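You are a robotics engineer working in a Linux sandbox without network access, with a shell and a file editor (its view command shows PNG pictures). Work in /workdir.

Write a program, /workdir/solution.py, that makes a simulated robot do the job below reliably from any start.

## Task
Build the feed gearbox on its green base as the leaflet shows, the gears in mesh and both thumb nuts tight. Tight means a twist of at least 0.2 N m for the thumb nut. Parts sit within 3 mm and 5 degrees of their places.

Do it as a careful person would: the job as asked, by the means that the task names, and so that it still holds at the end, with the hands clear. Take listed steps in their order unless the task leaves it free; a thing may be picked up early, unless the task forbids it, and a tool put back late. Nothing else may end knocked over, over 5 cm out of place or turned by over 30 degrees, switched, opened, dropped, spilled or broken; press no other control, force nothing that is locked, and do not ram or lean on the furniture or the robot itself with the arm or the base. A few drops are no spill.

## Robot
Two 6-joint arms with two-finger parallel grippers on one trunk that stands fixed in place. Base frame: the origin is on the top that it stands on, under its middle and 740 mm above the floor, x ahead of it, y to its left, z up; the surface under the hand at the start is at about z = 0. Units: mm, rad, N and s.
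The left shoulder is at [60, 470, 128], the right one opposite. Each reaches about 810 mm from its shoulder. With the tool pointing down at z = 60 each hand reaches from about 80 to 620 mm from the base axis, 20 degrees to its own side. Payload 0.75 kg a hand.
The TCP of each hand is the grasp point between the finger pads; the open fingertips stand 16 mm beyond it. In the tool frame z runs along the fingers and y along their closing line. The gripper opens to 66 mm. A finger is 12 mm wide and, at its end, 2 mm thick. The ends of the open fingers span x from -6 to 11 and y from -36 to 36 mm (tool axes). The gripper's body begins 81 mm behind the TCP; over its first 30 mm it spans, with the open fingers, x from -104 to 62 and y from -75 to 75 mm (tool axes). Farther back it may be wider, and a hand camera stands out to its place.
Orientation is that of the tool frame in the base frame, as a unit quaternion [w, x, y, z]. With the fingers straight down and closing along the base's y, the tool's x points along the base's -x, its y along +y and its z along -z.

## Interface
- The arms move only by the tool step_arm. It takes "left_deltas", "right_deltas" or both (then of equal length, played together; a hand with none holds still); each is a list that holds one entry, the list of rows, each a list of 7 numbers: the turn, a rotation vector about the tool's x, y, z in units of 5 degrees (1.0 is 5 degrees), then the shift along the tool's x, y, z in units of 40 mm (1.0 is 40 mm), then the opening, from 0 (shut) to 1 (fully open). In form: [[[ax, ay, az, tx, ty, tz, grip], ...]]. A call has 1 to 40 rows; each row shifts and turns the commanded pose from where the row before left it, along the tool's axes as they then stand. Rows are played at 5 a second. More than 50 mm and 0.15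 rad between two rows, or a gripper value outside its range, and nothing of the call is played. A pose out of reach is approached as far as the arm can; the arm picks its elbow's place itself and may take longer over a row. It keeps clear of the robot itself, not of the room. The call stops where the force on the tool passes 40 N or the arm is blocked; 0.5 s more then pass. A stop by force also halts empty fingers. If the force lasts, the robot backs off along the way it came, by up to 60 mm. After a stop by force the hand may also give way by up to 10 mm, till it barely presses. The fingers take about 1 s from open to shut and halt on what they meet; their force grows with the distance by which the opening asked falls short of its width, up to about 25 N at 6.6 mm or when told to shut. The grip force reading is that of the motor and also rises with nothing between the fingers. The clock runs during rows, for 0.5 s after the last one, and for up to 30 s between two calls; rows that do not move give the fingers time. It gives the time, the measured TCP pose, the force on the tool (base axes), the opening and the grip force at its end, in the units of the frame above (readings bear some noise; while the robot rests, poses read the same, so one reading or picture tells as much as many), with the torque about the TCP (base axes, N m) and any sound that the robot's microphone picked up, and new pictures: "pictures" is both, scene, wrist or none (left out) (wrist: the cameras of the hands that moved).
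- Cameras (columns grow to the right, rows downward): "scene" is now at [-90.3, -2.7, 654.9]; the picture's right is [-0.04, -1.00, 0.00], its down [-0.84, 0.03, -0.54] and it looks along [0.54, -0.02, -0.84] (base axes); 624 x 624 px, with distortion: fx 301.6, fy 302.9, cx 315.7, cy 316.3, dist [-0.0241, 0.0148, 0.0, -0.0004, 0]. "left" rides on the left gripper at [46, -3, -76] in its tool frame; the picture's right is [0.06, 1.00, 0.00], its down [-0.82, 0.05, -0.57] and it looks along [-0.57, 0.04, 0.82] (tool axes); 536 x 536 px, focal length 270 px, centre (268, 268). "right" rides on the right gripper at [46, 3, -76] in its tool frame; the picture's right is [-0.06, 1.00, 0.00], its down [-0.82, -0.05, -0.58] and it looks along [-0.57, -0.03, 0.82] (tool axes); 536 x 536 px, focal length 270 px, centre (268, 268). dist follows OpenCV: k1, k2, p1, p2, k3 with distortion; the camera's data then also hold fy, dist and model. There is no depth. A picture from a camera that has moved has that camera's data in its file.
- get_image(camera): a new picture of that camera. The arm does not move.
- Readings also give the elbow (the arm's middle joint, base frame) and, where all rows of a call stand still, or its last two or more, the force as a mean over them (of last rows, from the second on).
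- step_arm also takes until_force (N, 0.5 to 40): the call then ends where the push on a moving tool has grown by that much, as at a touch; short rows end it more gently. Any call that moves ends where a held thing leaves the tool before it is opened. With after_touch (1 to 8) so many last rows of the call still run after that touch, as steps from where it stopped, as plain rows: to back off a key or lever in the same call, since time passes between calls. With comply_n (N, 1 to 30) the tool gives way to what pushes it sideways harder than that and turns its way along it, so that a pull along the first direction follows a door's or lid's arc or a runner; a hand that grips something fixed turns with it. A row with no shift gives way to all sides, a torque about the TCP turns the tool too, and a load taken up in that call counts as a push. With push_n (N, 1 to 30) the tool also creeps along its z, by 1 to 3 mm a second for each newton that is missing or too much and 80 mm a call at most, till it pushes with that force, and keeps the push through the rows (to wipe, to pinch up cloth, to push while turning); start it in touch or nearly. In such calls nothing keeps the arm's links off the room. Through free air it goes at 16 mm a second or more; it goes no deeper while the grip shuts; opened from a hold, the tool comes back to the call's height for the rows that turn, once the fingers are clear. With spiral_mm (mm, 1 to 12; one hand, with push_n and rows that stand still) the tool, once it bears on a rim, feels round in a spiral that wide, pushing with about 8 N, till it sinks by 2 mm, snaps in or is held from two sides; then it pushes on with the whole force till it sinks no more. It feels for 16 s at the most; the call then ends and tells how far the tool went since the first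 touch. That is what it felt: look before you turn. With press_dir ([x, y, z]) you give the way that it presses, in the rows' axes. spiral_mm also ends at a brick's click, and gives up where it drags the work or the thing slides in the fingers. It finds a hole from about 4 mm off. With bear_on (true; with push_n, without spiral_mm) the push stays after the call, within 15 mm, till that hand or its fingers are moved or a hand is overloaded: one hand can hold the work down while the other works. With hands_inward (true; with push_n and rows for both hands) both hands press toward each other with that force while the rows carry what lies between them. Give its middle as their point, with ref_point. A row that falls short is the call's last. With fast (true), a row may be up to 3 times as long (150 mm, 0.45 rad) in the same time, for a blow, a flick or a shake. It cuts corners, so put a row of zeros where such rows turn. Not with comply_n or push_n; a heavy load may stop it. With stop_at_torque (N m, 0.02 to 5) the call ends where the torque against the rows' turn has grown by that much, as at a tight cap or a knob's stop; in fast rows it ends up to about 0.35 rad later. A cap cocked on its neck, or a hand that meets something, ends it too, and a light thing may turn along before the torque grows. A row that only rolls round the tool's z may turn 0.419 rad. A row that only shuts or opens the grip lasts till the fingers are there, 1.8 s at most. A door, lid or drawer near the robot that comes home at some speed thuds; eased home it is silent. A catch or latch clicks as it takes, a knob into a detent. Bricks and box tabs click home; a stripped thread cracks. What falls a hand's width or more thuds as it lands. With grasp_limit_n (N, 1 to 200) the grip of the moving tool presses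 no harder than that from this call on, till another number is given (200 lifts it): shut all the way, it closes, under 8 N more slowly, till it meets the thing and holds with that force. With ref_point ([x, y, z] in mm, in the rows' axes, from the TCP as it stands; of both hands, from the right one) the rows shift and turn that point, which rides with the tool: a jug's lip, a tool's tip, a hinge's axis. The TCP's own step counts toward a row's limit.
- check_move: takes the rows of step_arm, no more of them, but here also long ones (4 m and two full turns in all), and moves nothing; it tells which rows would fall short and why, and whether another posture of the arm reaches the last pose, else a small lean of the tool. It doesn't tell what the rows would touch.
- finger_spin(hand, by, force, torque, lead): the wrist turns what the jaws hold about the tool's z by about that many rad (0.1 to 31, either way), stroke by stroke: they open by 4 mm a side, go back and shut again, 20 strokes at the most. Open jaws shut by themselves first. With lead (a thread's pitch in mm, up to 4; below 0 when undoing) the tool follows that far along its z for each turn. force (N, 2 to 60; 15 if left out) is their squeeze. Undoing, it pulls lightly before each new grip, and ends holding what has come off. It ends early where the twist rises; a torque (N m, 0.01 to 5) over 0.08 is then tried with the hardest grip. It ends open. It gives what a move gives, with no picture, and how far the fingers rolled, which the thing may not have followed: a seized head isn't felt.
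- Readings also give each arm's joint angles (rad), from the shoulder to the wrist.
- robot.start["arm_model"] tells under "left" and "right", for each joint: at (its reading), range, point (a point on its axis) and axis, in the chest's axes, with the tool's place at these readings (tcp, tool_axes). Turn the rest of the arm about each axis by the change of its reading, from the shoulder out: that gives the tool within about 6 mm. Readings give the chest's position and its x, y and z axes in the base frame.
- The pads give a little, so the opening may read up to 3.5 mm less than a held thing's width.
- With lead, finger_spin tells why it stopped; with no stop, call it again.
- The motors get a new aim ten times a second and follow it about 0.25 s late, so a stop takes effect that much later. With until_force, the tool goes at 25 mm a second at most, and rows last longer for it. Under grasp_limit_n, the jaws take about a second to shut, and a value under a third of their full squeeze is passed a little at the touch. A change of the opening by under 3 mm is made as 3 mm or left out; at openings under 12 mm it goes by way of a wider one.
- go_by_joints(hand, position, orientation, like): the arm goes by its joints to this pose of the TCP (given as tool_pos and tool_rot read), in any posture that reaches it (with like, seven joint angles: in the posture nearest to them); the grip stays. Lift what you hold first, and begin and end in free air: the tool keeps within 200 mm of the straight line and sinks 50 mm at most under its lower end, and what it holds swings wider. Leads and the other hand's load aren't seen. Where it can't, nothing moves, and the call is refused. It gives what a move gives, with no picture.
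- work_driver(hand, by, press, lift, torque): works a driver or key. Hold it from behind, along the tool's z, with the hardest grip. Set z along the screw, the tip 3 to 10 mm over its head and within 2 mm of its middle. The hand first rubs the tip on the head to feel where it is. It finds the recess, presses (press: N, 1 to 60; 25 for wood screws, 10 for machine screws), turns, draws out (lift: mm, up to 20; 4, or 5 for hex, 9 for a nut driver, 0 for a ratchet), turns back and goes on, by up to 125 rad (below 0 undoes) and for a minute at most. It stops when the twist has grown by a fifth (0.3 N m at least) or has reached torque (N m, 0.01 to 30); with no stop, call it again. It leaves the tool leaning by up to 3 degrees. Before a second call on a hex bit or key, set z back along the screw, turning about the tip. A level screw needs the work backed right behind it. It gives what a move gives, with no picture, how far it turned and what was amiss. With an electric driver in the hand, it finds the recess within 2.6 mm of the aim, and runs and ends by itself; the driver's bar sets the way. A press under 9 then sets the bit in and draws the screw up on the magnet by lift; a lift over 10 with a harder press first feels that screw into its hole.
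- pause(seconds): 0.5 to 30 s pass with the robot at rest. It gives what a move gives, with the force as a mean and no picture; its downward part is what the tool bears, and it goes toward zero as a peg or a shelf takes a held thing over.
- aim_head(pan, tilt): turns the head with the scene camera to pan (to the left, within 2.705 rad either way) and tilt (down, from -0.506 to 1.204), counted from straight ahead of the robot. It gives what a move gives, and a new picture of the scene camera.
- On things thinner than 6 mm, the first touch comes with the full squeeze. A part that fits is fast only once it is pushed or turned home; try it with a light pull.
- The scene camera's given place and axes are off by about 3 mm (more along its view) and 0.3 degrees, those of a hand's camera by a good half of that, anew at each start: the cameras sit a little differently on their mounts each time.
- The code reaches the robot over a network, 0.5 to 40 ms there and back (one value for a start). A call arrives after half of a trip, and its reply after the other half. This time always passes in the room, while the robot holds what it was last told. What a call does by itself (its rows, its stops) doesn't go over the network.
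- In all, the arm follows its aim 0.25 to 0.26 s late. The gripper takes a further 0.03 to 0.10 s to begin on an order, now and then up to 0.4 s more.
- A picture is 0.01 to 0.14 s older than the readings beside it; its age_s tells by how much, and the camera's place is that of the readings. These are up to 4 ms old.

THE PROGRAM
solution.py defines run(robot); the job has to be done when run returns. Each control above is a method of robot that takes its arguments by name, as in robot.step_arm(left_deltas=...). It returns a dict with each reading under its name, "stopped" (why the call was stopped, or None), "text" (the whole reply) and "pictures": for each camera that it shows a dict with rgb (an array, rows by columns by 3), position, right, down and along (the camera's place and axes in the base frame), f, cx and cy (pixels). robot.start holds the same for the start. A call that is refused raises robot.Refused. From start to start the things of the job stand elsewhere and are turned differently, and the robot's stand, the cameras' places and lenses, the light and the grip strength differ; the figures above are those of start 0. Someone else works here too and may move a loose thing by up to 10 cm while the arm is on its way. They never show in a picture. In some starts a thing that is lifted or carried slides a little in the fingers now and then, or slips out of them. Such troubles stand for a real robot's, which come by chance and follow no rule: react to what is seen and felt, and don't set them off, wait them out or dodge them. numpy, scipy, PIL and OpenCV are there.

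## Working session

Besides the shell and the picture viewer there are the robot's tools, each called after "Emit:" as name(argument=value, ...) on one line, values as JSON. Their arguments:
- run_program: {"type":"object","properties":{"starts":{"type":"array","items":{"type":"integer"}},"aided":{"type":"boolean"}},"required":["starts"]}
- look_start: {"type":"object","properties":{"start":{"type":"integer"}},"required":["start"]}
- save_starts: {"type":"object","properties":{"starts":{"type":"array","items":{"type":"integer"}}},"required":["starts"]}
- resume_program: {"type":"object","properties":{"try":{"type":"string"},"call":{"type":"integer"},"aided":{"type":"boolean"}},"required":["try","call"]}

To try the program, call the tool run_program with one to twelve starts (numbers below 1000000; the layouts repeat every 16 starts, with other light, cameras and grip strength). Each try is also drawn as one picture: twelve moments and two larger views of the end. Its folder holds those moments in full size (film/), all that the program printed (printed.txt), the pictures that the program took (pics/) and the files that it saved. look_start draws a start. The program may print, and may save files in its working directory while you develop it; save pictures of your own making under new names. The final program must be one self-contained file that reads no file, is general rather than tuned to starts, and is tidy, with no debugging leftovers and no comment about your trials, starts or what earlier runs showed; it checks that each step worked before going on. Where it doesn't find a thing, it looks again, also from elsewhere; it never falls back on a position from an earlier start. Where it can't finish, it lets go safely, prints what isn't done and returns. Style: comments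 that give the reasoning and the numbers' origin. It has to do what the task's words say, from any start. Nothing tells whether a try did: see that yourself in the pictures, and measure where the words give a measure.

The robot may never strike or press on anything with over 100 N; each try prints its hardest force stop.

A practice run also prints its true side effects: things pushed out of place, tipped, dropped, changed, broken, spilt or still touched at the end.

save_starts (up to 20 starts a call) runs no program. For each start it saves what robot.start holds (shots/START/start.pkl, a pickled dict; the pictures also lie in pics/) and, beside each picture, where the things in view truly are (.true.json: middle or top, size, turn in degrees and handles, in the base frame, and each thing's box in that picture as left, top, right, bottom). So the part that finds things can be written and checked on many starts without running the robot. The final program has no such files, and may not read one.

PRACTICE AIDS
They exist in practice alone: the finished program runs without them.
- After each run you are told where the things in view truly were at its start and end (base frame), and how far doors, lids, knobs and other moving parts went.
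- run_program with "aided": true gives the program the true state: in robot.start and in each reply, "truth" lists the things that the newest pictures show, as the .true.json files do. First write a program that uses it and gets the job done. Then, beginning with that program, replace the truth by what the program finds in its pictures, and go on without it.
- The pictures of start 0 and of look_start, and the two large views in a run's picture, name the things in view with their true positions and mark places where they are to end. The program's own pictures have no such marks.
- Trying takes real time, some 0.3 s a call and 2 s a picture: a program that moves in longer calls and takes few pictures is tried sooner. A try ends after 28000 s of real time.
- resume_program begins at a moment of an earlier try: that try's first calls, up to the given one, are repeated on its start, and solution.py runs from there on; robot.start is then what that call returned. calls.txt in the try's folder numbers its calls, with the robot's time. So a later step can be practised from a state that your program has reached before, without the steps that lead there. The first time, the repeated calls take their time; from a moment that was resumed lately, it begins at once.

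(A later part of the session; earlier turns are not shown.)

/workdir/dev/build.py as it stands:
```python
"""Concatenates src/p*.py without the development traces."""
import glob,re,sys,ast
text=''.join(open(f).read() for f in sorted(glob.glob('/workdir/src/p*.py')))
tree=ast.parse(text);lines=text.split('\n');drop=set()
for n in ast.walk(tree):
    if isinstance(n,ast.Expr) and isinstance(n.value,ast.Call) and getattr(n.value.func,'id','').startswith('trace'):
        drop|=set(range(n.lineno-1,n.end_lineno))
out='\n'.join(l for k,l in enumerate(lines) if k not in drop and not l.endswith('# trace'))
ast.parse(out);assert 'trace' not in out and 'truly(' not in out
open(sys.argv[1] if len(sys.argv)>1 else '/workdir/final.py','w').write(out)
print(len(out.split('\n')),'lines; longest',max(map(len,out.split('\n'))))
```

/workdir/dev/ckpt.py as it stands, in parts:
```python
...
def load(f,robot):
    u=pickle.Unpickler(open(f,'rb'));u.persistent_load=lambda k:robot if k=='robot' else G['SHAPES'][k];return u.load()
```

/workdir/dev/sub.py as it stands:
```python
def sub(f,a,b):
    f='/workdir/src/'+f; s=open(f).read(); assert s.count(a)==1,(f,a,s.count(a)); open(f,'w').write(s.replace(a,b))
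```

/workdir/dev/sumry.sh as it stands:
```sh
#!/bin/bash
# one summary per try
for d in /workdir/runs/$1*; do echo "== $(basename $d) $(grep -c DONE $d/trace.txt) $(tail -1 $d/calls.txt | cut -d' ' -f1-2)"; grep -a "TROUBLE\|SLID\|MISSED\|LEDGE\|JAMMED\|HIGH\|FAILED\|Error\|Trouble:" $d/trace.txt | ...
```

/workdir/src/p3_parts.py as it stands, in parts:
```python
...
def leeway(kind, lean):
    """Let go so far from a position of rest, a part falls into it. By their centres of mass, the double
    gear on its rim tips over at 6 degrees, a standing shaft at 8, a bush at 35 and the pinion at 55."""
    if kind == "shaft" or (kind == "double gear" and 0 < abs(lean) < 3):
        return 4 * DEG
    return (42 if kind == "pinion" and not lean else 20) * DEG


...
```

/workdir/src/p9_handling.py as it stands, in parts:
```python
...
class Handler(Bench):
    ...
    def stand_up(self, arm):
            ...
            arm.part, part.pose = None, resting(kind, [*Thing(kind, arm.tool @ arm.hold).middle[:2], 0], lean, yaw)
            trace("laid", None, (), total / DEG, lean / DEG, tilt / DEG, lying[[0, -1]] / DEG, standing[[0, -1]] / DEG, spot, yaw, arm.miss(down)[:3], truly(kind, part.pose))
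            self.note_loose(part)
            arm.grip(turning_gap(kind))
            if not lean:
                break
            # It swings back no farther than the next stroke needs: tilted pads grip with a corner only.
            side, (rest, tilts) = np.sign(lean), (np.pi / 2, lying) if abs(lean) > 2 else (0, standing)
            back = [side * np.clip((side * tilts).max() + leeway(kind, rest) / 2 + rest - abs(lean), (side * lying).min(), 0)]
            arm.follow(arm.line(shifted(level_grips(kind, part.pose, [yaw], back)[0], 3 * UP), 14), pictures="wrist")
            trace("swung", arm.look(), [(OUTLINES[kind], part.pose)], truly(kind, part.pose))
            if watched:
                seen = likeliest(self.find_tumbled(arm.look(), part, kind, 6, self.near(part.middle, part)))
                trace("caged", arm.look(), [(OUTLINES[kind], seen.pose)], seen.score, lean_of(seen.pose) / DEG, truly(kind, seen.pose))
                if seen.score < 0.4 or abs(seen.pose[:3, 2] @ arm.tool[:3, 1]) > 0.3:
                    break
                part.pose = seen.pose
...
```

View /tmp/m.png

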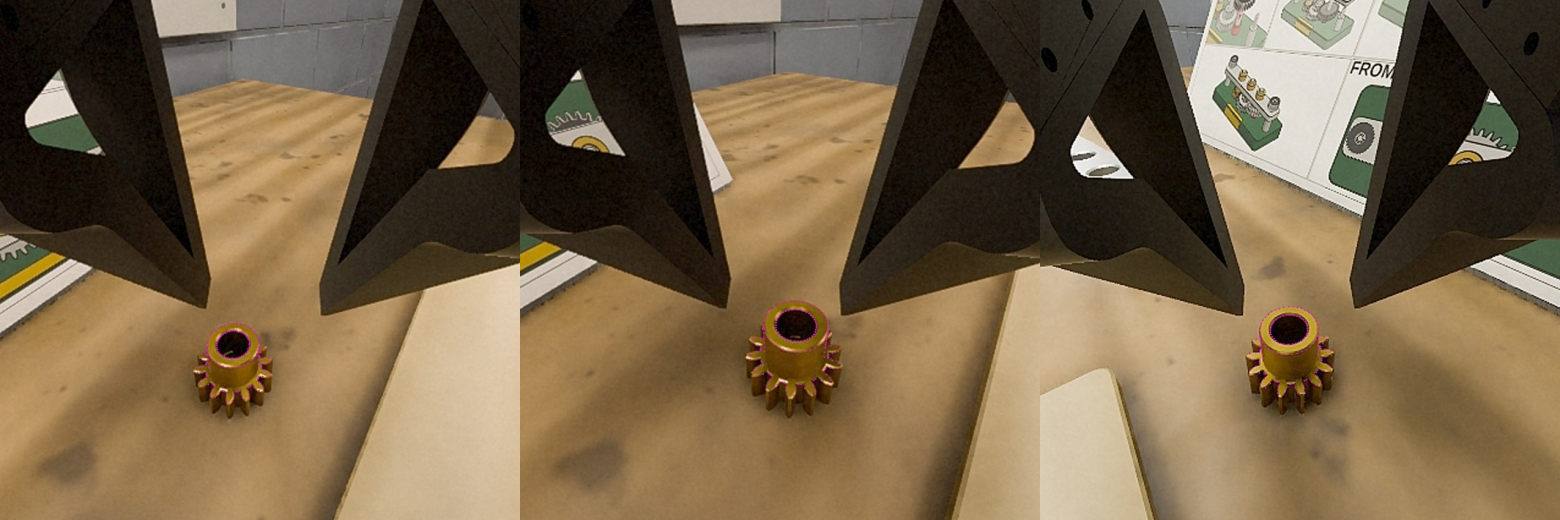

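```bash
cd /workdir; cat > /tmp/e1.py <<'EOF'
exec(open('/workdir/dev/sub.py').read())
sub('p9_handling.py','leeway(kind, rest) / 2 + rest','leeway(kind, rest) / 4 + rest')
EOF
python3 /tmp/e1.py; python3 dev/build.py dev/final_b.py; mkdir -p dev/src_b; cp src/*.py dev/src_b/; cp dev/full.py solution.py; cat solution.py
```

```text
2382 lines; longest 140
for f in('lib','aid','tr'): exec(open(f'/workdir/dev/{f}.py').read())
run0=run
def run(robot):
    try: run0(Spy(robot))
    except Exception:
        import traceback;trace('EXC',None,(),traceback.format_exc()[-700:])
```

Emit:
run_program(starts=[1012,1013,1014,1015,1016,1017,1018,1019,1020,1021,1022,1023])

```text
start 1012: the program ran to its end; ended at 1185 s after 420 calls; force stops 0; side effects: none; picture: runs/048_start1012/film.png
truly, at the start (base frame, mm): gear shaft middle [320.0, 406.0, 38.0], turned -70.0 degrees; flanged bush middle [260.0, 384.0, 30.0], turned -70.0 degrees; gear shaft middle [339.0, 353.0, 38.0], turned -70.0 degrees; flanged bush middle [279.0, 331.0, 30.0], turned -70.0 degrees; gear shaft middle [358.0, 300.0, 38.0], turned -70.0 degrees; flanged bush middle [298.0, 279.0, 30.0], turned -70.0 degrees; small pinion middle [193.0, -246.0, 23.0], turned -95.0 degrees; double gear middle [407.0, -164.0, 13.0], turned 145.0 degrees; spacer collar middle [94.0, -102.0, 7.0], turned 20.0 degrees; output gear middle [393.0, -306.0, 6.0], turned -23.0 degrees; bearing plate middle [383.0, 56.0, 25.0], turned -95.0 degrees; thumb nut middle [274.0, -234.0, 19.0], turned 122.0 degrees; thumb nut middle [186.0, -169.0, 19.0], turned -155.0 degrees; leaflet middle [560.0, 185.0, 133.0], turned -96.0 degrees; shaft board middle [309.0, 342.0, 10.0], turned -70.0 degrees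; plate rest middle [383.0, 56.0, 10.0], turned -95.0 degrees
truly, at the end (base frame, mm): gear shaft middle [230.0, 60.0, 40.0], turned -124.0 degrees; flanged bush middle [230.0, 59.0, 59.0], turned -119.0 degrees; gear shaft middle [231.0, 140.0, 40.0], turned -109.0 degrees; flanged bush middle [230.0, 140.0, 59.0], turned -105.0 degrees; gear shaft middle [230.0, 100.0, 40.0], turned -103.0 degrees; flanged bush middle [230.0, 100.0, 59.0], turned -90.0 degrees; small pinion middle [231.0, 140.0, 35.0], turned 178.0 degrees; double gear middle [230.0, 100.0, 35.0], turned 167.0 degrees; output gear middle [230.0, 60.0, 42.0], turned 89.0 degrees; bearing plate middle [230.0, 100.0, 54.0], turned -90.0 degrees; thumb nut middle [230.0, 8.0, 68.0], turned -89.0 degrees; thumb nut middle [231.0, 192.0, 68.0], turned -133.0 degrees; shaft board middle [308.0, 343.0, 10.0], turned -70.0 degrees; gear board middle [260.0, -150.0, 5.0], turned -90.0 degrees; leaflet middle [560.0, 185.0, 133.0], turned -96.0 degrees; gearbox base middle [230.0, 100.0, 35.0], turned -90.0 degrees
The gearbox is built, with both nuts tight.

start 1013: the program ran to its end; ended at 1251 s after 441 calls; force stops 0; side effects: none; picture: runs/048_start1013/film.png
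truly, at the start (base frame, mm): gear shaft middle [288.0, 329.0, 38.0], turned -84.0 degrees; flanged bush middle [224.0, 323.0, 30.0], turned -84.0 degrees; gear shaft middle [293.0, 274.0, 38.0], turned -84.0 degrees; flanged bush middle [229.0, 268.0, 30.0], turned -84.0 degrees; gear shaft middle [298.0, 218.0, 38.0], turned -84.0 degrees; flanged bush middle [235.0, 212.0, 30.0], turned -84.0 degrees; small pinion middle [374.0, 204.0, 13.0], turned -109.0 degrees; double gear middle [72.0, -327.0, 13.0], turned -11.0 degrees; spacer collar middle [330.0, -269.0, 17.0], turned 139.0 degrees; output gear middle [75.0, -113.0, 6.0], turned 44.0 degrees; bearing plate middle [377.0, -6.0, 25.0], turned -90.0 degrees; thumb nut middle [448.0, -114.0, 9.0], turned -129.0 degrees; thumb nut middle [418.0, -292.0, 9.0], turned 136.0 degrees; plate rest middle [377.0, -6.0, 10.0], turned -90.0 degrees; gearbox base middle [230.0, 0.0, 35.0], turned -90.0 degrees; shaft board middle [261.0, 271.0, 10.0], turned -84.0 degrees
truly, at the end (base frame, mm): flanged bush middle [230.0, -41.0, 59.0], turned -120.0 degrees; gear shaft middle [230.0, 40.0, 40.0], turned -105.0 degrees; flanged bush middle [230.0, 40.0, 59.0], turned -91.0 degrees; flanged bush middle [230.0, 0.0, 59.0], turned -90.0 degrees; small pinion middle [230.0, 40.0, 35.0], turned -126.0 degrees; double gear middle [230.0, 0.0, 35.0], turned 12.0 degrees; output gear middle [230.0, -41.0, 42.0], turned 76.0 degrees; bearing plate middle [230.0, -1.0, 54.0], turned -90.0 degrees; thumb nut middle [230.0, 92.0, 68.0], turned -122.0 degrees; thumb nut middle [230.0, -92.0, 68.0], turned -65.0 degrees; shaft board middle [261.0, 271.0, 10.0], turned -84.0 degrees; gear board middle [260.0, -250.0, 5.0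], turned -90.0 degrees
The gearbox is built, with both nuts tight.

start 1014: the program ran to its end; ended at 1203 s after 424 calls; force stops 0; side effects: none; picture: runs/048_start1014/film.png
truly, at the start (base frame, mm): gear shaft middle [327.0, 213.0, 38.0], turned -92.0 degrees; flanged bush middle [263.0, 216.0, 30.0], turned -92.0 degrees; gear shaft middle [325.0, 157.0, 38.0], turned -92.0 degrees; flanged bush middle [261.0, 160.0, 30.0], turned -92.0 degrees; gear shaft middle [323.0, 101.0, 38.0], turned -92.0 degrees; flanged bush middle [259.0, 104.0, 30.0], turned -92.0 degrees; small pinion middle [263.0, -276.0, 23.0], turned 99.0 degrees; double gear middle [166.0, -271.0, 19.0], turned -19.0 degrees; spacer collar middle [211.0, -352.0, 17.0], turned 2.0 degrees; output gear middle [239.0, -440.0, 16.0], turned -126.0 degrees; bearing plate middle [343.0, -77.0, 25.0], turned -80.0 degrees; thumb nut middle [365.0, -302.0, 9.0], turned 32.0 degrees; thumb nut middle [414.0, -484.0, 9.0], turned -98.0 degrees; gear board middle [260.0, -350.0, 5.0], turned -90.0 degrees; shaft board middle [293.0, 159.0, 10.0], turned -92.0 degrees; leaflet middle [513.0, -155.0, 133.0], turned -91.0 degrees
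truly, at the end (base frame, mm): gear shaft middle [230.0, -141.0, 40.0], turned -120.0 degrees; flanged bush middle [230.0, -141.0, 59.0], turned 30.0 degrees; gear shaft middle [230.0, -60.0, 40.0], turned -120.0 degrees; flanged bush middle [230.0, -60.0, 59.0], turned 15.0 degrees; gear shaft middle [230.0, -100.0, 40.0], turned -110.0 degrees; flanged bush middle [230.0, -100.0, 59.0], turned 121.0 degrees; small pinion middle [230.0, -60.0, 35.0], turned 108.0 degrees; double gear middle [230.0, -100.0, 35.0], turned 39.0 degrees; output gear middle [230.0, -141.0, 42.0], turned -78.0 degrees; bearing plate middle [230.0, -100.0, 54.0], turned -90.0 degrees; thumb nut middle [230.0, -8.0, 68.0], turned -91.0 degrees; thumb nut middle [230.0, -192.0, 68.0], turned 86.0 degrees; gear board middle [260.0, -350.0, 5.0], turned -90.0 degrees; shaft board middle [293.0, 159.0, 10.0], turned -92.0 degrees; leaflet middle [513.0, -155.0, 133.0], turned -91.0 degrees; gearbox base middle [230.0, -100.0, 35.0], turned -90.0 degrees
The gearbox is built, with both nuts tight.

start 1015: the program ran to its end; ended at 1279 s after 466 calls; force stops 0; side effects: none; picture: runs/048_start1015/film.png
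truly, at the start (base frame, mm): gear shaft middle [215.0, 268.0, 38.0], turned -115.0 degrees; flanged bush middle [157.0, 295.0, 30.0], turned -115.0 degrees; gear shaft middle [192.0, 217.0, 38.0], turned -115.0 degrees; flanged bush middle [134.0, 244.0, 30.0], turned -115.0 degrees; gear shaft middle [168.0, 167.0, 38.0], turned -115.0 degrees; flanged bush middle [110.0, 194.0, 30.0], turned -115.0 degrees; small pinion middle [423.0, -116.0, 13.0], turned -101.0 degrees; double gear middle [209.0, -323.0, 23.0], turned -138.0 degrees; spacer collar middle [230.0, -240.0, 17.0], turned 82.0 degrees; output gear middle [388.0, -293.0, 6.0], turned -1.0 degrees; bearing plate middle [346.0, 8.0, 25.0], turned -100.0 degrees; thumb nut middle [379.0, -204.0, 9.0], turned -6.0 degrees; thumb nut middle [370.0, -353.0, 9.0], turned -105.0 degrees; plate rest middle [346.0, 8.0, 10.0], turned -100.0 degrees; gearbox base middle [230.0, 0.0, 35.0], turned -90.0 degrees; gear board middle [260.0, -250.0, 5.0], turned -90.0 degrees
truly, at the end (base frame, mm): gear shaft middle [230.0, -40.0, 40.0], turned -140.0 degrees; flanged bush middle [230.0, -41.0, 59.0], turned -135.0 degrees; gear shaft middle [230.0, 40.0, 40.0], turned -120.0 degrees; flanged bush middle [230.0, 40.0, 59.0], turned -120.0 degrees; gear shaft middle [230.0, 0.0, 40.0], turned -119.0 degrees; flanged bush middle [230.0, 0.0, 59.0], turned -105.0 degrees; small pinion middle [231.0, 40.0, 35.0], turned -96.0 degrees; double gear middle [230.0, 0.0, 35.0], turned -115.0 degrees; output gear middle [230.0, -41.0, 42.0], turned 33.0 degrees; bearing plate middle [230.0, 0.0, 54.0], turned -90.0 degrees; thumb nut middle [231.0, 92.0, 68.0], turned 40.0 degrees; thumb nut middle [230.0, -92.0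, 68.0], turned 75.0 degrees; gear board middle [267.0, -255.0, 5.0], turned -87.0 degrees; shaft board middle [162.0, 232.0, 10.0], turned -115.0 degrees
The gearbox is built, with both nuts tight.

start 1016: the program ran to its end; ended at 1126 s after 337 calls; force stops 0; side effects: none; picture: runs/048_start1016/film.png
truly, at the start (base frame, mm): gear shaft middle [160.0, 317.0, 38.0], turned -78.0 degrees; flanged bush middle [97.0, 304.0, 30.0], turned -78.0 degrees; gear shaft middle [172.0, 263.0, 38.0], turned -78.0 degrees; flanged bush middle [109.0, 249.0, 30.0], turned -78.0 degrees; gear shaft middle [184.0, 208.0, 38.0], turned -78.0 degrees; flanged bush middle [121.0, 194.0, 30.0], turned -78.0 degrees; small pinion middle [26.0, -252.0, 13.0], turned -87.0 degrees; double gear middle [107.0, -42.0, 13.0], turned 5.0 degrees; spacer collar middle [286.0, -149.0, 17.0], turned -118.0 degrees; output gear middle [396.0, -212.0, 6.0], turned -129.0 degrees; bearing plate middle [355.0, 65.0, 25.0], turned -96.0 degrees; thumb nut middle [372.0, -128.0, 9.0], turned 41.0 degrees; thumb nut middle [388.0, -289.0, 9.0], turned 99.0 degrees; plate rest middle [355.0, 65.0, 10.0], turned -96.0 degrees; gearbox base middle [230.0, 0.0, 35.0], turned -90.0 degrees; leaflet middle [580.0, 115.0, 133.0], turned -99.0 degrees
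truly, at the end (base frame, mm): gear shaft middle [230.0, -40.0, 40.0], turned -120.0 degrees; flanged bush middle [97.0, 305.0, 30.0], turned -77.0 degrees; gear shaft middle [230.0, 40.0, 40.0], turned -88.0 degrees; flanged bush middle [109.0, 250.0, 30.0], turned -77.0 degrees; gear shaft middle [230.0, 0.0, 40.0], turned -88.0 degrees; flanged bush middle [121.0, 195.0, 30.0], turned -77.0 degrees; small pinion middle [230.0, 40.0, 35.0], turned -108.0 degrees; double gear middle [230.0, 0.0, 35.0], turned -38.0 degrees; spacer collar middle [230.0, -40.0, 29.0], turned -102.0 degrees; output gear middle [288.0, -74.0, 20.0], turned -100.0 degrees; bearing plate middle [355.0, 65.0, 25.0], turned -96.0 degrees; thumb nut middle [372.0, -128.0, 9.0], turned 41.0 degrees; thumb nut middle [388.0, -289.0, 9.0], turned 99.0 degrees; gear board middle [238.0, -252.0, 5.0], turned -91.0 degrees; shaft board middle [140.0, 257.0, 10.0], turned -77.0 degrees
Trouble with the output gear: it slipped out of the fingers.
Trouble with the output gear: it was not found.
Trouble with the output gear: it was not found.
The job is not finished, as the output gear could not be fitted. Not fitted: output gear, plate, bush, bush, bush, nut, nut.

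start 1017: the program ran to its end; ended at 1226 s after 439 calls; force stops 0; side effects: none; picture: runs/048_start1017/film.png
truly, at the start (base frame, mm): gear shaft middle [173.0, 337.0, 38.0], turned -91.0 degrees; flanged bush middle [109.0, 338.0, 30.0], turned -91.0 degrees; gear shaft middle [172.0, 281.0, 38.0], turned -91.0 degrees; flanged bush middle [108.0, 282.0, 30.0], turned -91.0 degrees; gear shaft middle [171.0, 225.0, 38.0], turned -91.0 degrees; flanged bush middle [107.0, 226.0, 30.0], turned -91.0 degrees; small pinion middle [391.0, -90.0, 13.0], turned -51.0 degrees; double gear middle [187.0, -130.0, 22.0], turned 139.0 degrees; spacer collar middle [436.0, -231.0, 7.0], turned -123.0 degrees; output gear middle [107.0, -261.0, 6.0], turned -5.0 degrees; bearing plate middle [359.0, 68.0, 25.0], turned -69.0 degrees; thumb nut middle [168.0, -276.0, 9.0], turned 13.0 degrees; thumb nut middle [403.0, -154.0, 9.0], turned -46.0 degrees; gear board middle [269.0, -198.0, 5.0], turned -90.0 degrees; plate rest middle [359.0, 68.0, 10.0], turned -69.0 degrees; leaflet middle [596.0, 87.0, 133.0], turned -77.0 degrees
truly, at the end (base frame, mm): gear shaft middle [230.0, 10.0, 40.0], turned -108.0 degrees; flanged bush middle [230.0, 10.0, 59.0], turned -46.0 degrees; gear shaft middle [230.0, 90.0, 40.0], turned -90.0 degrees; flanged bush middle [230.0, 90.0, 59.0], turned -75.0 degrees; gear shaft middle [230.0, 50.0, 40.0], turned -91.0 degrees; flanged bush middle [230.0, 50.0, 59.0], turned -75.0 degrees; small pinion middle [230.0, 90.0, 35.0], turned -22.0 degrees; double gear middle [230.0, 50.0, 35.0], turned 39.0 degrees; output gear middle [230.0, 9.0, 42.0], turned -8.0 degrees; bearing plate middle [229.0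, 50.0, 54.0], turned -90.0 degrees; thumb nut middle [230.0, -42.0, 68.0], turned 162.0 degrees; thumb nut middle [230.0, 142.0, 68.0], turned 3.0 degrees; shaft board middle [140.0, 282.0, 10.0], turned -91.0 degrees; gear board middle [269.0, -198.0, 5.0], turned -90.0 degrees
The gearbox is built, with both nuts tight.

start 1018: the program ran to its end; ended at 1184 s after 398 calls; force stops 0; side effects: none; picture: runs/048_start1018/film.png
truly, at the start (base frame, mm): gear shaft middle [350.0, 284.0, 38.0], turned -77.0 degrees; flanged bush middle [288.0, 269.0, 30.0], turned -77.0 degrees; gear shaft middle [363.0, 229.0, 38.0], turned -77.0 degrees; flanged bush middle [301.0, 215.0, 30.0], turned -77.0 degrees; gear shaft middle [376.0, 175.0, 38.0], turned -77.0 degrees; flanged bush middle [313.0, 160.0, 30.0], turned -77.0 degrees; small pinion middle [91.0, -264.0, 13.0], turned 85.0 degrees; double gear middle [82.0, -169.0, 13.0], turned 78.0 degrees; spacer collar middle [96.0, -44.0, 7.0], turned 18.0 degrees; output gear middle [174.0, -341.0, 13.0], turned 134.0 degrees; bearing plate middle [375.0, -2.0, 25.0], turned -101.0 degrees; thumb nut middle [420.0, -249.0, 9.0], turned 145.0 degrees; thumb nut middle [460.0, -387.0, 9.0], turned -153.0 degrees; plate rest middle [375.0, -2.0, 10.0], turned -101.0 degrees; gearbox base middle [230.0, 0.0, 35.0], turned -90.0 degrees; leaflet middle [588.0, 12.0, 133.0], turned -98.0 degrees
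truly, at the end (base frame, mm): flanged bush middle [230.0, -41.0, 59.0], turned -105.0 degrees; gear shaft middle [230.0, 40.0, 40.0], turned -110.0 degrees; flanged bush middle [230.0, 40.0, 59.0], turned -90.0 degrees; flanged bush middle [230.0, 0.0, 59.0], turned -105.0 degrees; double gear middle [230.0, 0.0, 35.0], turned 40.0 degrees; output gear middle [230.0, -41.0, 42.0], turned -133.0 degrees; bearing plate middle [230.0, 0.0, 54.0], turned -90.0 degrees; thumb nut middle [230.0, 92.0, 68.0], turned 146.0 degrees; thumb nut middle [230.0, -92.0, 68.0], turned 13.0 degrees; gear board middle [260.0, -250.0, 5.0], turned -90.0 degrees; shaft board middle [331.0, 222.0, 10.0], turned -77.0 degrees
The gearbox is built, with both nuts tight.

start 1019: the program ran to its end; ended at 1213 s after 429 calls; force stops 0; side effects: none; picture: runs/048_start1019/film.png
truly, at the start (base frame, mm): gear shaft middle [280.0, 317.0, 38.0], turned -103.0 degrees; flanged bush middle [217.0, 332.0, 30.0], turned -103.0 degrees; gear shaft middle [267.0, 263.0, 38.0], turned -103.0 degrees; flanged bush middle [205.0, 277.0, 30.0], turned -103.0 degrees; gear shaft middle [254.0, 208.0, 38.0], turned -103.0 degrees; flanged bush middle [192.0, 223.0, 30.0], turned -103.0 degrees; small pinion middle [377.0, -232.0, 13.0], turned 33.0 degrees; double gear middle [51.0, -224.0, 13.0], turned -12.0 degrees; spacer collar middle [35.0, -154.0, 7.0], turned 130.0 degrees; output gear middle [250.0, -275.0, 16.0], turned -99.0 degrees; bearing plate middle [346.0, -6.0, 25.0], turned -83.0 degrees; thumb nut middle [427.0, -317.0, 9.0], turned 115.0 degrees; thumb nut middle [247.0, -414.0, 9.0], turned 48.0 degrees; plate rest middle [346.0, -6.0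, 10.0], turned -83.0 degrees; gearbox base middle [230.0, 0.0, 35.0], turned -90.0 degrees; leaflet middle [597.0, -5.0, 133.0], turned -77.0 degrees
truly, at the end (base frame, mm): gear shaft middle [230.0, -40.0, 40.0], turned -154.0 degrees; flanged bush middle [230.0, -40.0, 59.0], turned -133.0 degrees; gear shaft middle [230.0, 40.0, 40.0], turned -129.0 degrees; flanged bush middle [230.0, 40.0, 59.0], turned -120.0 degrees; gear shaft middle [230.0, 0.0, 40.0], turned -121.0 degrees; flanged bush middle [230.0, 0.0, 59.0], turned -119.0 degrees; small pinion middle [230.0, 40.0, 35.0], turned 74.0 degrees; double gear middle [230.0, 0.0, 35.0], turned -40.0 degrees; output gear middle [230.0, -40.0, 42.0], turned -76.0 degrees; bearing plate middle [230.0, 0.0, 54.0], turned -90.0 degrees; thumb nut middle [230.0, 92.0, 68.0], turned -180.0 degrees; thumb nut middle [230.0, -92.0, 68.0], turned -133.0 degrees; shaft board middle [235.0, 271.0, 10.0], turned -103.0 degrees; gear board middle [260.0, -250.0, 5.0], turned -90.0 degrees
The gearbox is built, with both nuts tight.

start 1020: the program ran to its end; ended at 1171 s after 417 calls; force stops 0; side effects: none; picture: runs/048_start1020/film.png
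truly, at the start (base frame, mm): gear shaft middle [271.0, 335.0, 38.0], turned -67.0 degrees; flanged bush middle [212.0, 310.0, 30.0], turned -67.0 degrees; gear shaft middle [293.0, 284.0, 38.0], turned -67.0 degrees; flanged bush middle [234.0, 259.0, 30.0], turned -67.0 degrees; gear shaft middle [315.0, 232.0, 38.0], turned -67.0 degrees; flanged bush middle [256.0, 207.0, 30.0], turned -67.0 degrees; small pinion middle [384.0, -117.0, 13.0], turned -108.0 degrees; double gear middle [265.0, -391.0, 19.0], turned 25.0 degrees; spacer collar middle [279.0, -271.0, 17.0], turned 84.0 degrees; output gear middle [83.0, -306.0, 6.0], turned 106.0 degrees; bearing plate middle [355.0, 38.0, 25.0], turned -116.0 degrees; thumb nut middle [439.0, -257.0, 9.0], turned 140.0 degrees; thumb nut middle [283.0, -193.0, 19.0], turned -51.0 degrees; plate rest middle [355.0, 38.0, 10.0], turned -116.0 degrees; gearbox base middle [230.0, 0.0, 35.0], turned -90.0 degrees; shaft board middle [264.0, 271.0, 10.0], turned -67.0 degrees
truly, at the end (base frame, mm): flanged bush middle [230.0, -40.0, 59.0], turned -90.0 degrees; gear shaft middle [230.0, 40.0, 40.0], turned -98.0 degrees; flanged bush middle [231.0, 40.0, 59.0], turned -90.0 degrees; flanged bush middle [230.0, 0.0, 59.0], turned -90.0 degrees; small pinion middle [230.0, 40.0, 35.0], turned -77.0 degrees; double gear middle [230.0, 0.0, 35.0], turned 14.0 degrees; output gear middle [230.0, -40.0, 42.0], turned 104.0 degrees; bearing plate middle [230.0, 0.0, 54.0], turned -90.0 degrees; thumb nut middle [230.0, -92.0, 68.0], turned -57.0 degrees; thumb nut middle [231.0, 92.0, 68.0], turned 3.0 degrees; gear board middle [316.0, -278.0, 5.0], turned -104.0 degrees; shaft board middle [263.0, 273.0, 10.0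], turned -66.0 degrees
The gearbox is built, with both nuts tight.

start 1021: the program ran to its end; ended at 1266 s after 466 calls; force stops 0; side effects: none; picture: runs/048_start1021/film.png
truly, at the start (base frame, mm): gear shaft middle [304.0, 386.0, 38.0], turned -89.0 degrees; flanged bush middle [240.0, 385.0, 30.0], turned -89.0 degrees; gear shaft middle [305.0, 330.0, 38.0], turned -89.0 degrees; flanged bush middle [241.0, 329.0, 30.0], turned -89.0 degrees; gear shaft middle [306.0, 274.0, 38.0], turned -89.0 degrees; flanged bush middle [242.0, 273.0, 30.0], turned -89.0 degrees; small pinion middle [401.0, -69.0, 13.0], turned -35.0 degrees; double gear middle [406.0, -211.0, 13.0], turned -22.0 degrees; spacer collar middle [25.0, -230.0, 7.0], turned 92.0 degrees; output gear middle [120.0, -113.0, 6.0], turned -58.0 degrees; bearing plate middle [379.0, 109.0, 25.0], turned -79.0 degrees; thumb nut middle [266.0, -237.0, 19.0], turned -62.0 degrees; thumb nut middle [137.0, -317.0, 9.0], turned 114.0 degrees; gear board middle [270.0, -133.0, 5.0], turned -92.0 degrees; plate rest middle [379.0, 109.0, 10.0], turned -79.0 degrees; shaft board middle [273.0, 330.0, 10.0], turned -89.0 degrees
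truly, at the end (base frame, mm): flanged bush middle [229.0, 60.0, 59.0], turned -135.0 degrees; gear shaft middle [229.0, 140.0, 40.0], turned -138.0 degrees; flanged bush middle [229.0, 141.0, 59.0], turned -84.0 degrees; flanged bush middle [229.0, 100.0, 59.0], turned -105.0 degrees; double gear middle [230.0, 100.0, 35.0], turned 12.0 degrees; output gear middle [230.0, 60.0, 42.0], turned -48.0 degrees; bearing plate middle [229.0, 101.0, 54.0], turned -90.0 degrees; thumb nut middle [229.0, 192.0, 68.0], turned -30.0 degrees; thumb nut middle [230.0, 8.0, 68.0], turned -136.0 degrees; shaft board middle [272.0, 330.0, 10.0], turned -89.0 degrees; gear board middle [270.0, -133.0, 5.0], turned -92.0 degrees; gearbox base middle [230.0, 100.0, 35.0], turned -90.0 degrees; plate rest middle [379.0, 109.0, 10.0], turned -79.0 degrees
Trouble with the bush: it slipped out of the fingers.
The gearbox is built, with both nuts tight.

start 1022: the program ran to its end; ended at 1074 s after 409 calls; force stops 0; side effects: none; picture: runs/048_start1022/film.png
truly, at the start (base frame, mm): gear shaft middle [201.0, 223.0, 38.0], turned -94.0 degrees; flanged bush middle [138.0, 226.0, 30.0], turned -94.0 degrees; gear shaft middle [198.0, 167.0, 38.0], turned -94.0 degrees; flanged bush middle [134.0, 171.0, 30.0], turned -94.0 degrees; gear shaft middle [195.0, 111.0, 38.0], turned -94.0 degrees; flanged bush middle [131.0, 115.0, 30.0], turned -94.0 degrees; small pinion middle [473.0, -302.0, 13.0], turned -167.0 degrees; double gear middle [315.0, -353.0, 23.0], turned 49.0 degrees; spacer collar middle [375.0, -265.0, 7.0], turned -129.0 degrees; output gear middle [10.0, -169.0, 6.0], turned -125.0 degrees; bearing plate middle [352.0, -62.0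, 25.0], turned -112.0 degrees; thumb nut middle [193.0, -474.0, 9.0], turned 73.0 degrees; thumb nut middle [387.0, -326.0, 9.0], turned 178.0 degrees; plate rest middle [352.0, -62.0, 10.0], turned -112.0 degrees; gearbox base middle [230.0, -100.0, 35.0], turned -90.0 degrees; shaft board middle [166.0, 169.0, 10.0], turned -94.0 degrees
truly, at the end (base frame, mm): gear shaft middle [230.0, -140.0, 40.0], turned -31.0 degrees; flanged bush middle [230.0, -140.0, 59.0], turned 45.0 degrees; gear shaft middle [230.0, -60.0, 40.0], turned -109.0 degrees; flanged bush middle [230.0, -60.0, 59.0], turned 30.0 degrees; gear shaft middle [230.0, -100.0, 40.0], turned -107.0 degrees; flanged bush middle [230.0, -100.0, 59.0], turned -60.0 degrees; small pinion middle [230.0, -60.0, 35.0], turned -64.0 degrees; double gear middle [230.0, -100.0, 35.0], turned 90.0 degrees; output gear middle [230.0, -141.0, 42.0], turned -159.0 degrees; bearing plate middle [230.0, -100.0, 54.0], turned -90.0 degrees; thumb nut middle [193.0, -474.0, 9.0], turned 73.0 degrees; thumb nut middle [230.0, -8.0, 68.0], turned 1.0 degrees; gear board middle [260.0, -350.0, 5.0], turned -90.0 degrees; shaft board middle [166.0, 169.0, 10.0], turned -93.0 degrees; gearbox base middle [230.0, -100.0, 35.0], turned -90.0 degrees
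Trouble with the nut: the right arm fell short of its goal.
Trouble with the nut: the right arm fell short of its goal.
Trouble with the nut: the right arm fell short of its goal.
Trouble with the nut: the right arm fell short of its goal.
Trouble with the nut: the right arm fell short of its goal.
Trouble with the nut: the right arm fell short of its goal.
Trouble with the nut: the right arm fell short of its goal.
Trouble with the nut: the right arm fell short of its goal.
Trouble with the nut: the right arm fell short of its goal.
Trouble with the nut: the right arm fell short of its goal.
Trouble with the nut: the right arm fell short of its goal.
Trouble with the nut: the right arm fell short of its goal.
The job is not finished, as the nut could not be fitted. Not fitted: nut.

start 1023: the program ran to its end; ended at 1185 s after 409 calls; force stops 0; side effects: none; picture: runs/048_start1023/film.png
truly, at the start (base frame, mm): gear shaft middle [322.0, 316.0, 38.0], turned -121.0 degrees; flanged bush middle [267.0, 349.0, 30.0], turned -121.0 degrees; gear shaft middle [293.0, 268.0, 38.0], turned -121.0 degrees; flanged bush middle [238.0, 301.0, 30.0], turned -121.0 degrees; gear shaft middle [264.0, 220.0, 38.0], turned -121.0 degrees; flanged bush middle [209.0, 253.0, 30.0], turned -121.0 degrees; small pinion middle [367.0, 73.0, 13.0], turned -164.0 degrees; double gear middle [322.0, -144.0, 13.0], turned -171.0 degrees; spacer collar middle [236.0, -395.0, 7.0], turned -151.0 degrees; output gear middle [276.0, -258.0, 6.0], turned 160.0 degrees; bearing plate middle [285.0, 41.0, 25.0], turned -91.0 degrees; thumb nut middle [179.0, -195.0, 19.0], turned 95.0 degrees; thumb nut middle [109.0, -140.0, 19.0], turned -8.0 degrees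; leaflet middle [527.0, 29.0, 133.0], turned -86.0 degrees; plate rest middle [285.0, 41.0, 10.0], turned -91.0 degrees; shaft board middle [266.0, 285.0, 10.0], turned -121.0 degrees
truly, at the end (base frame, mm): gear shaft middle [180.0, 10.0, 40.0], turned -167.0 degrees; flanged bush middle [180.0, 9.0, 59.0], turned -165.0 degrees; gear shaft middle [180.0, 90.0, 40.0], turned -152.0 degrees; flanged bush middle [180.0, 90.0, 59.0], turned -150.0 degrees; gear shaft middle [180.0, 50.0, 40.0], turned -153.0 degrees; flanged bush middle [180.0, 50.0, 59.0], turned -135.0 degrees; small pinion middle [180.0, 90.0, 35.0], turned 180.0 degrees; double gear middle [180.0, 50.0, 35.0], turned -167.0 degrees; output gear middle [180.0, 10.0, 42.0], turned -174.0 degrees; bearing plate middle [180.0, 50.0, 54.0], turned -90.0 degrees; thumb nut middle [180.0, -42.0, 68.0], turned -167.0 degrees; thumb nut middle [180.0, 142.0, 68.0], turned 115.0 degrees; shaft board middle [265.0, 285.0, 10.0], turned -121.0 degrees; gear board middle [128.0, -219.0, 5.0], turned -92.0 degrees
The gearbox is built, with both nuts tight.
```

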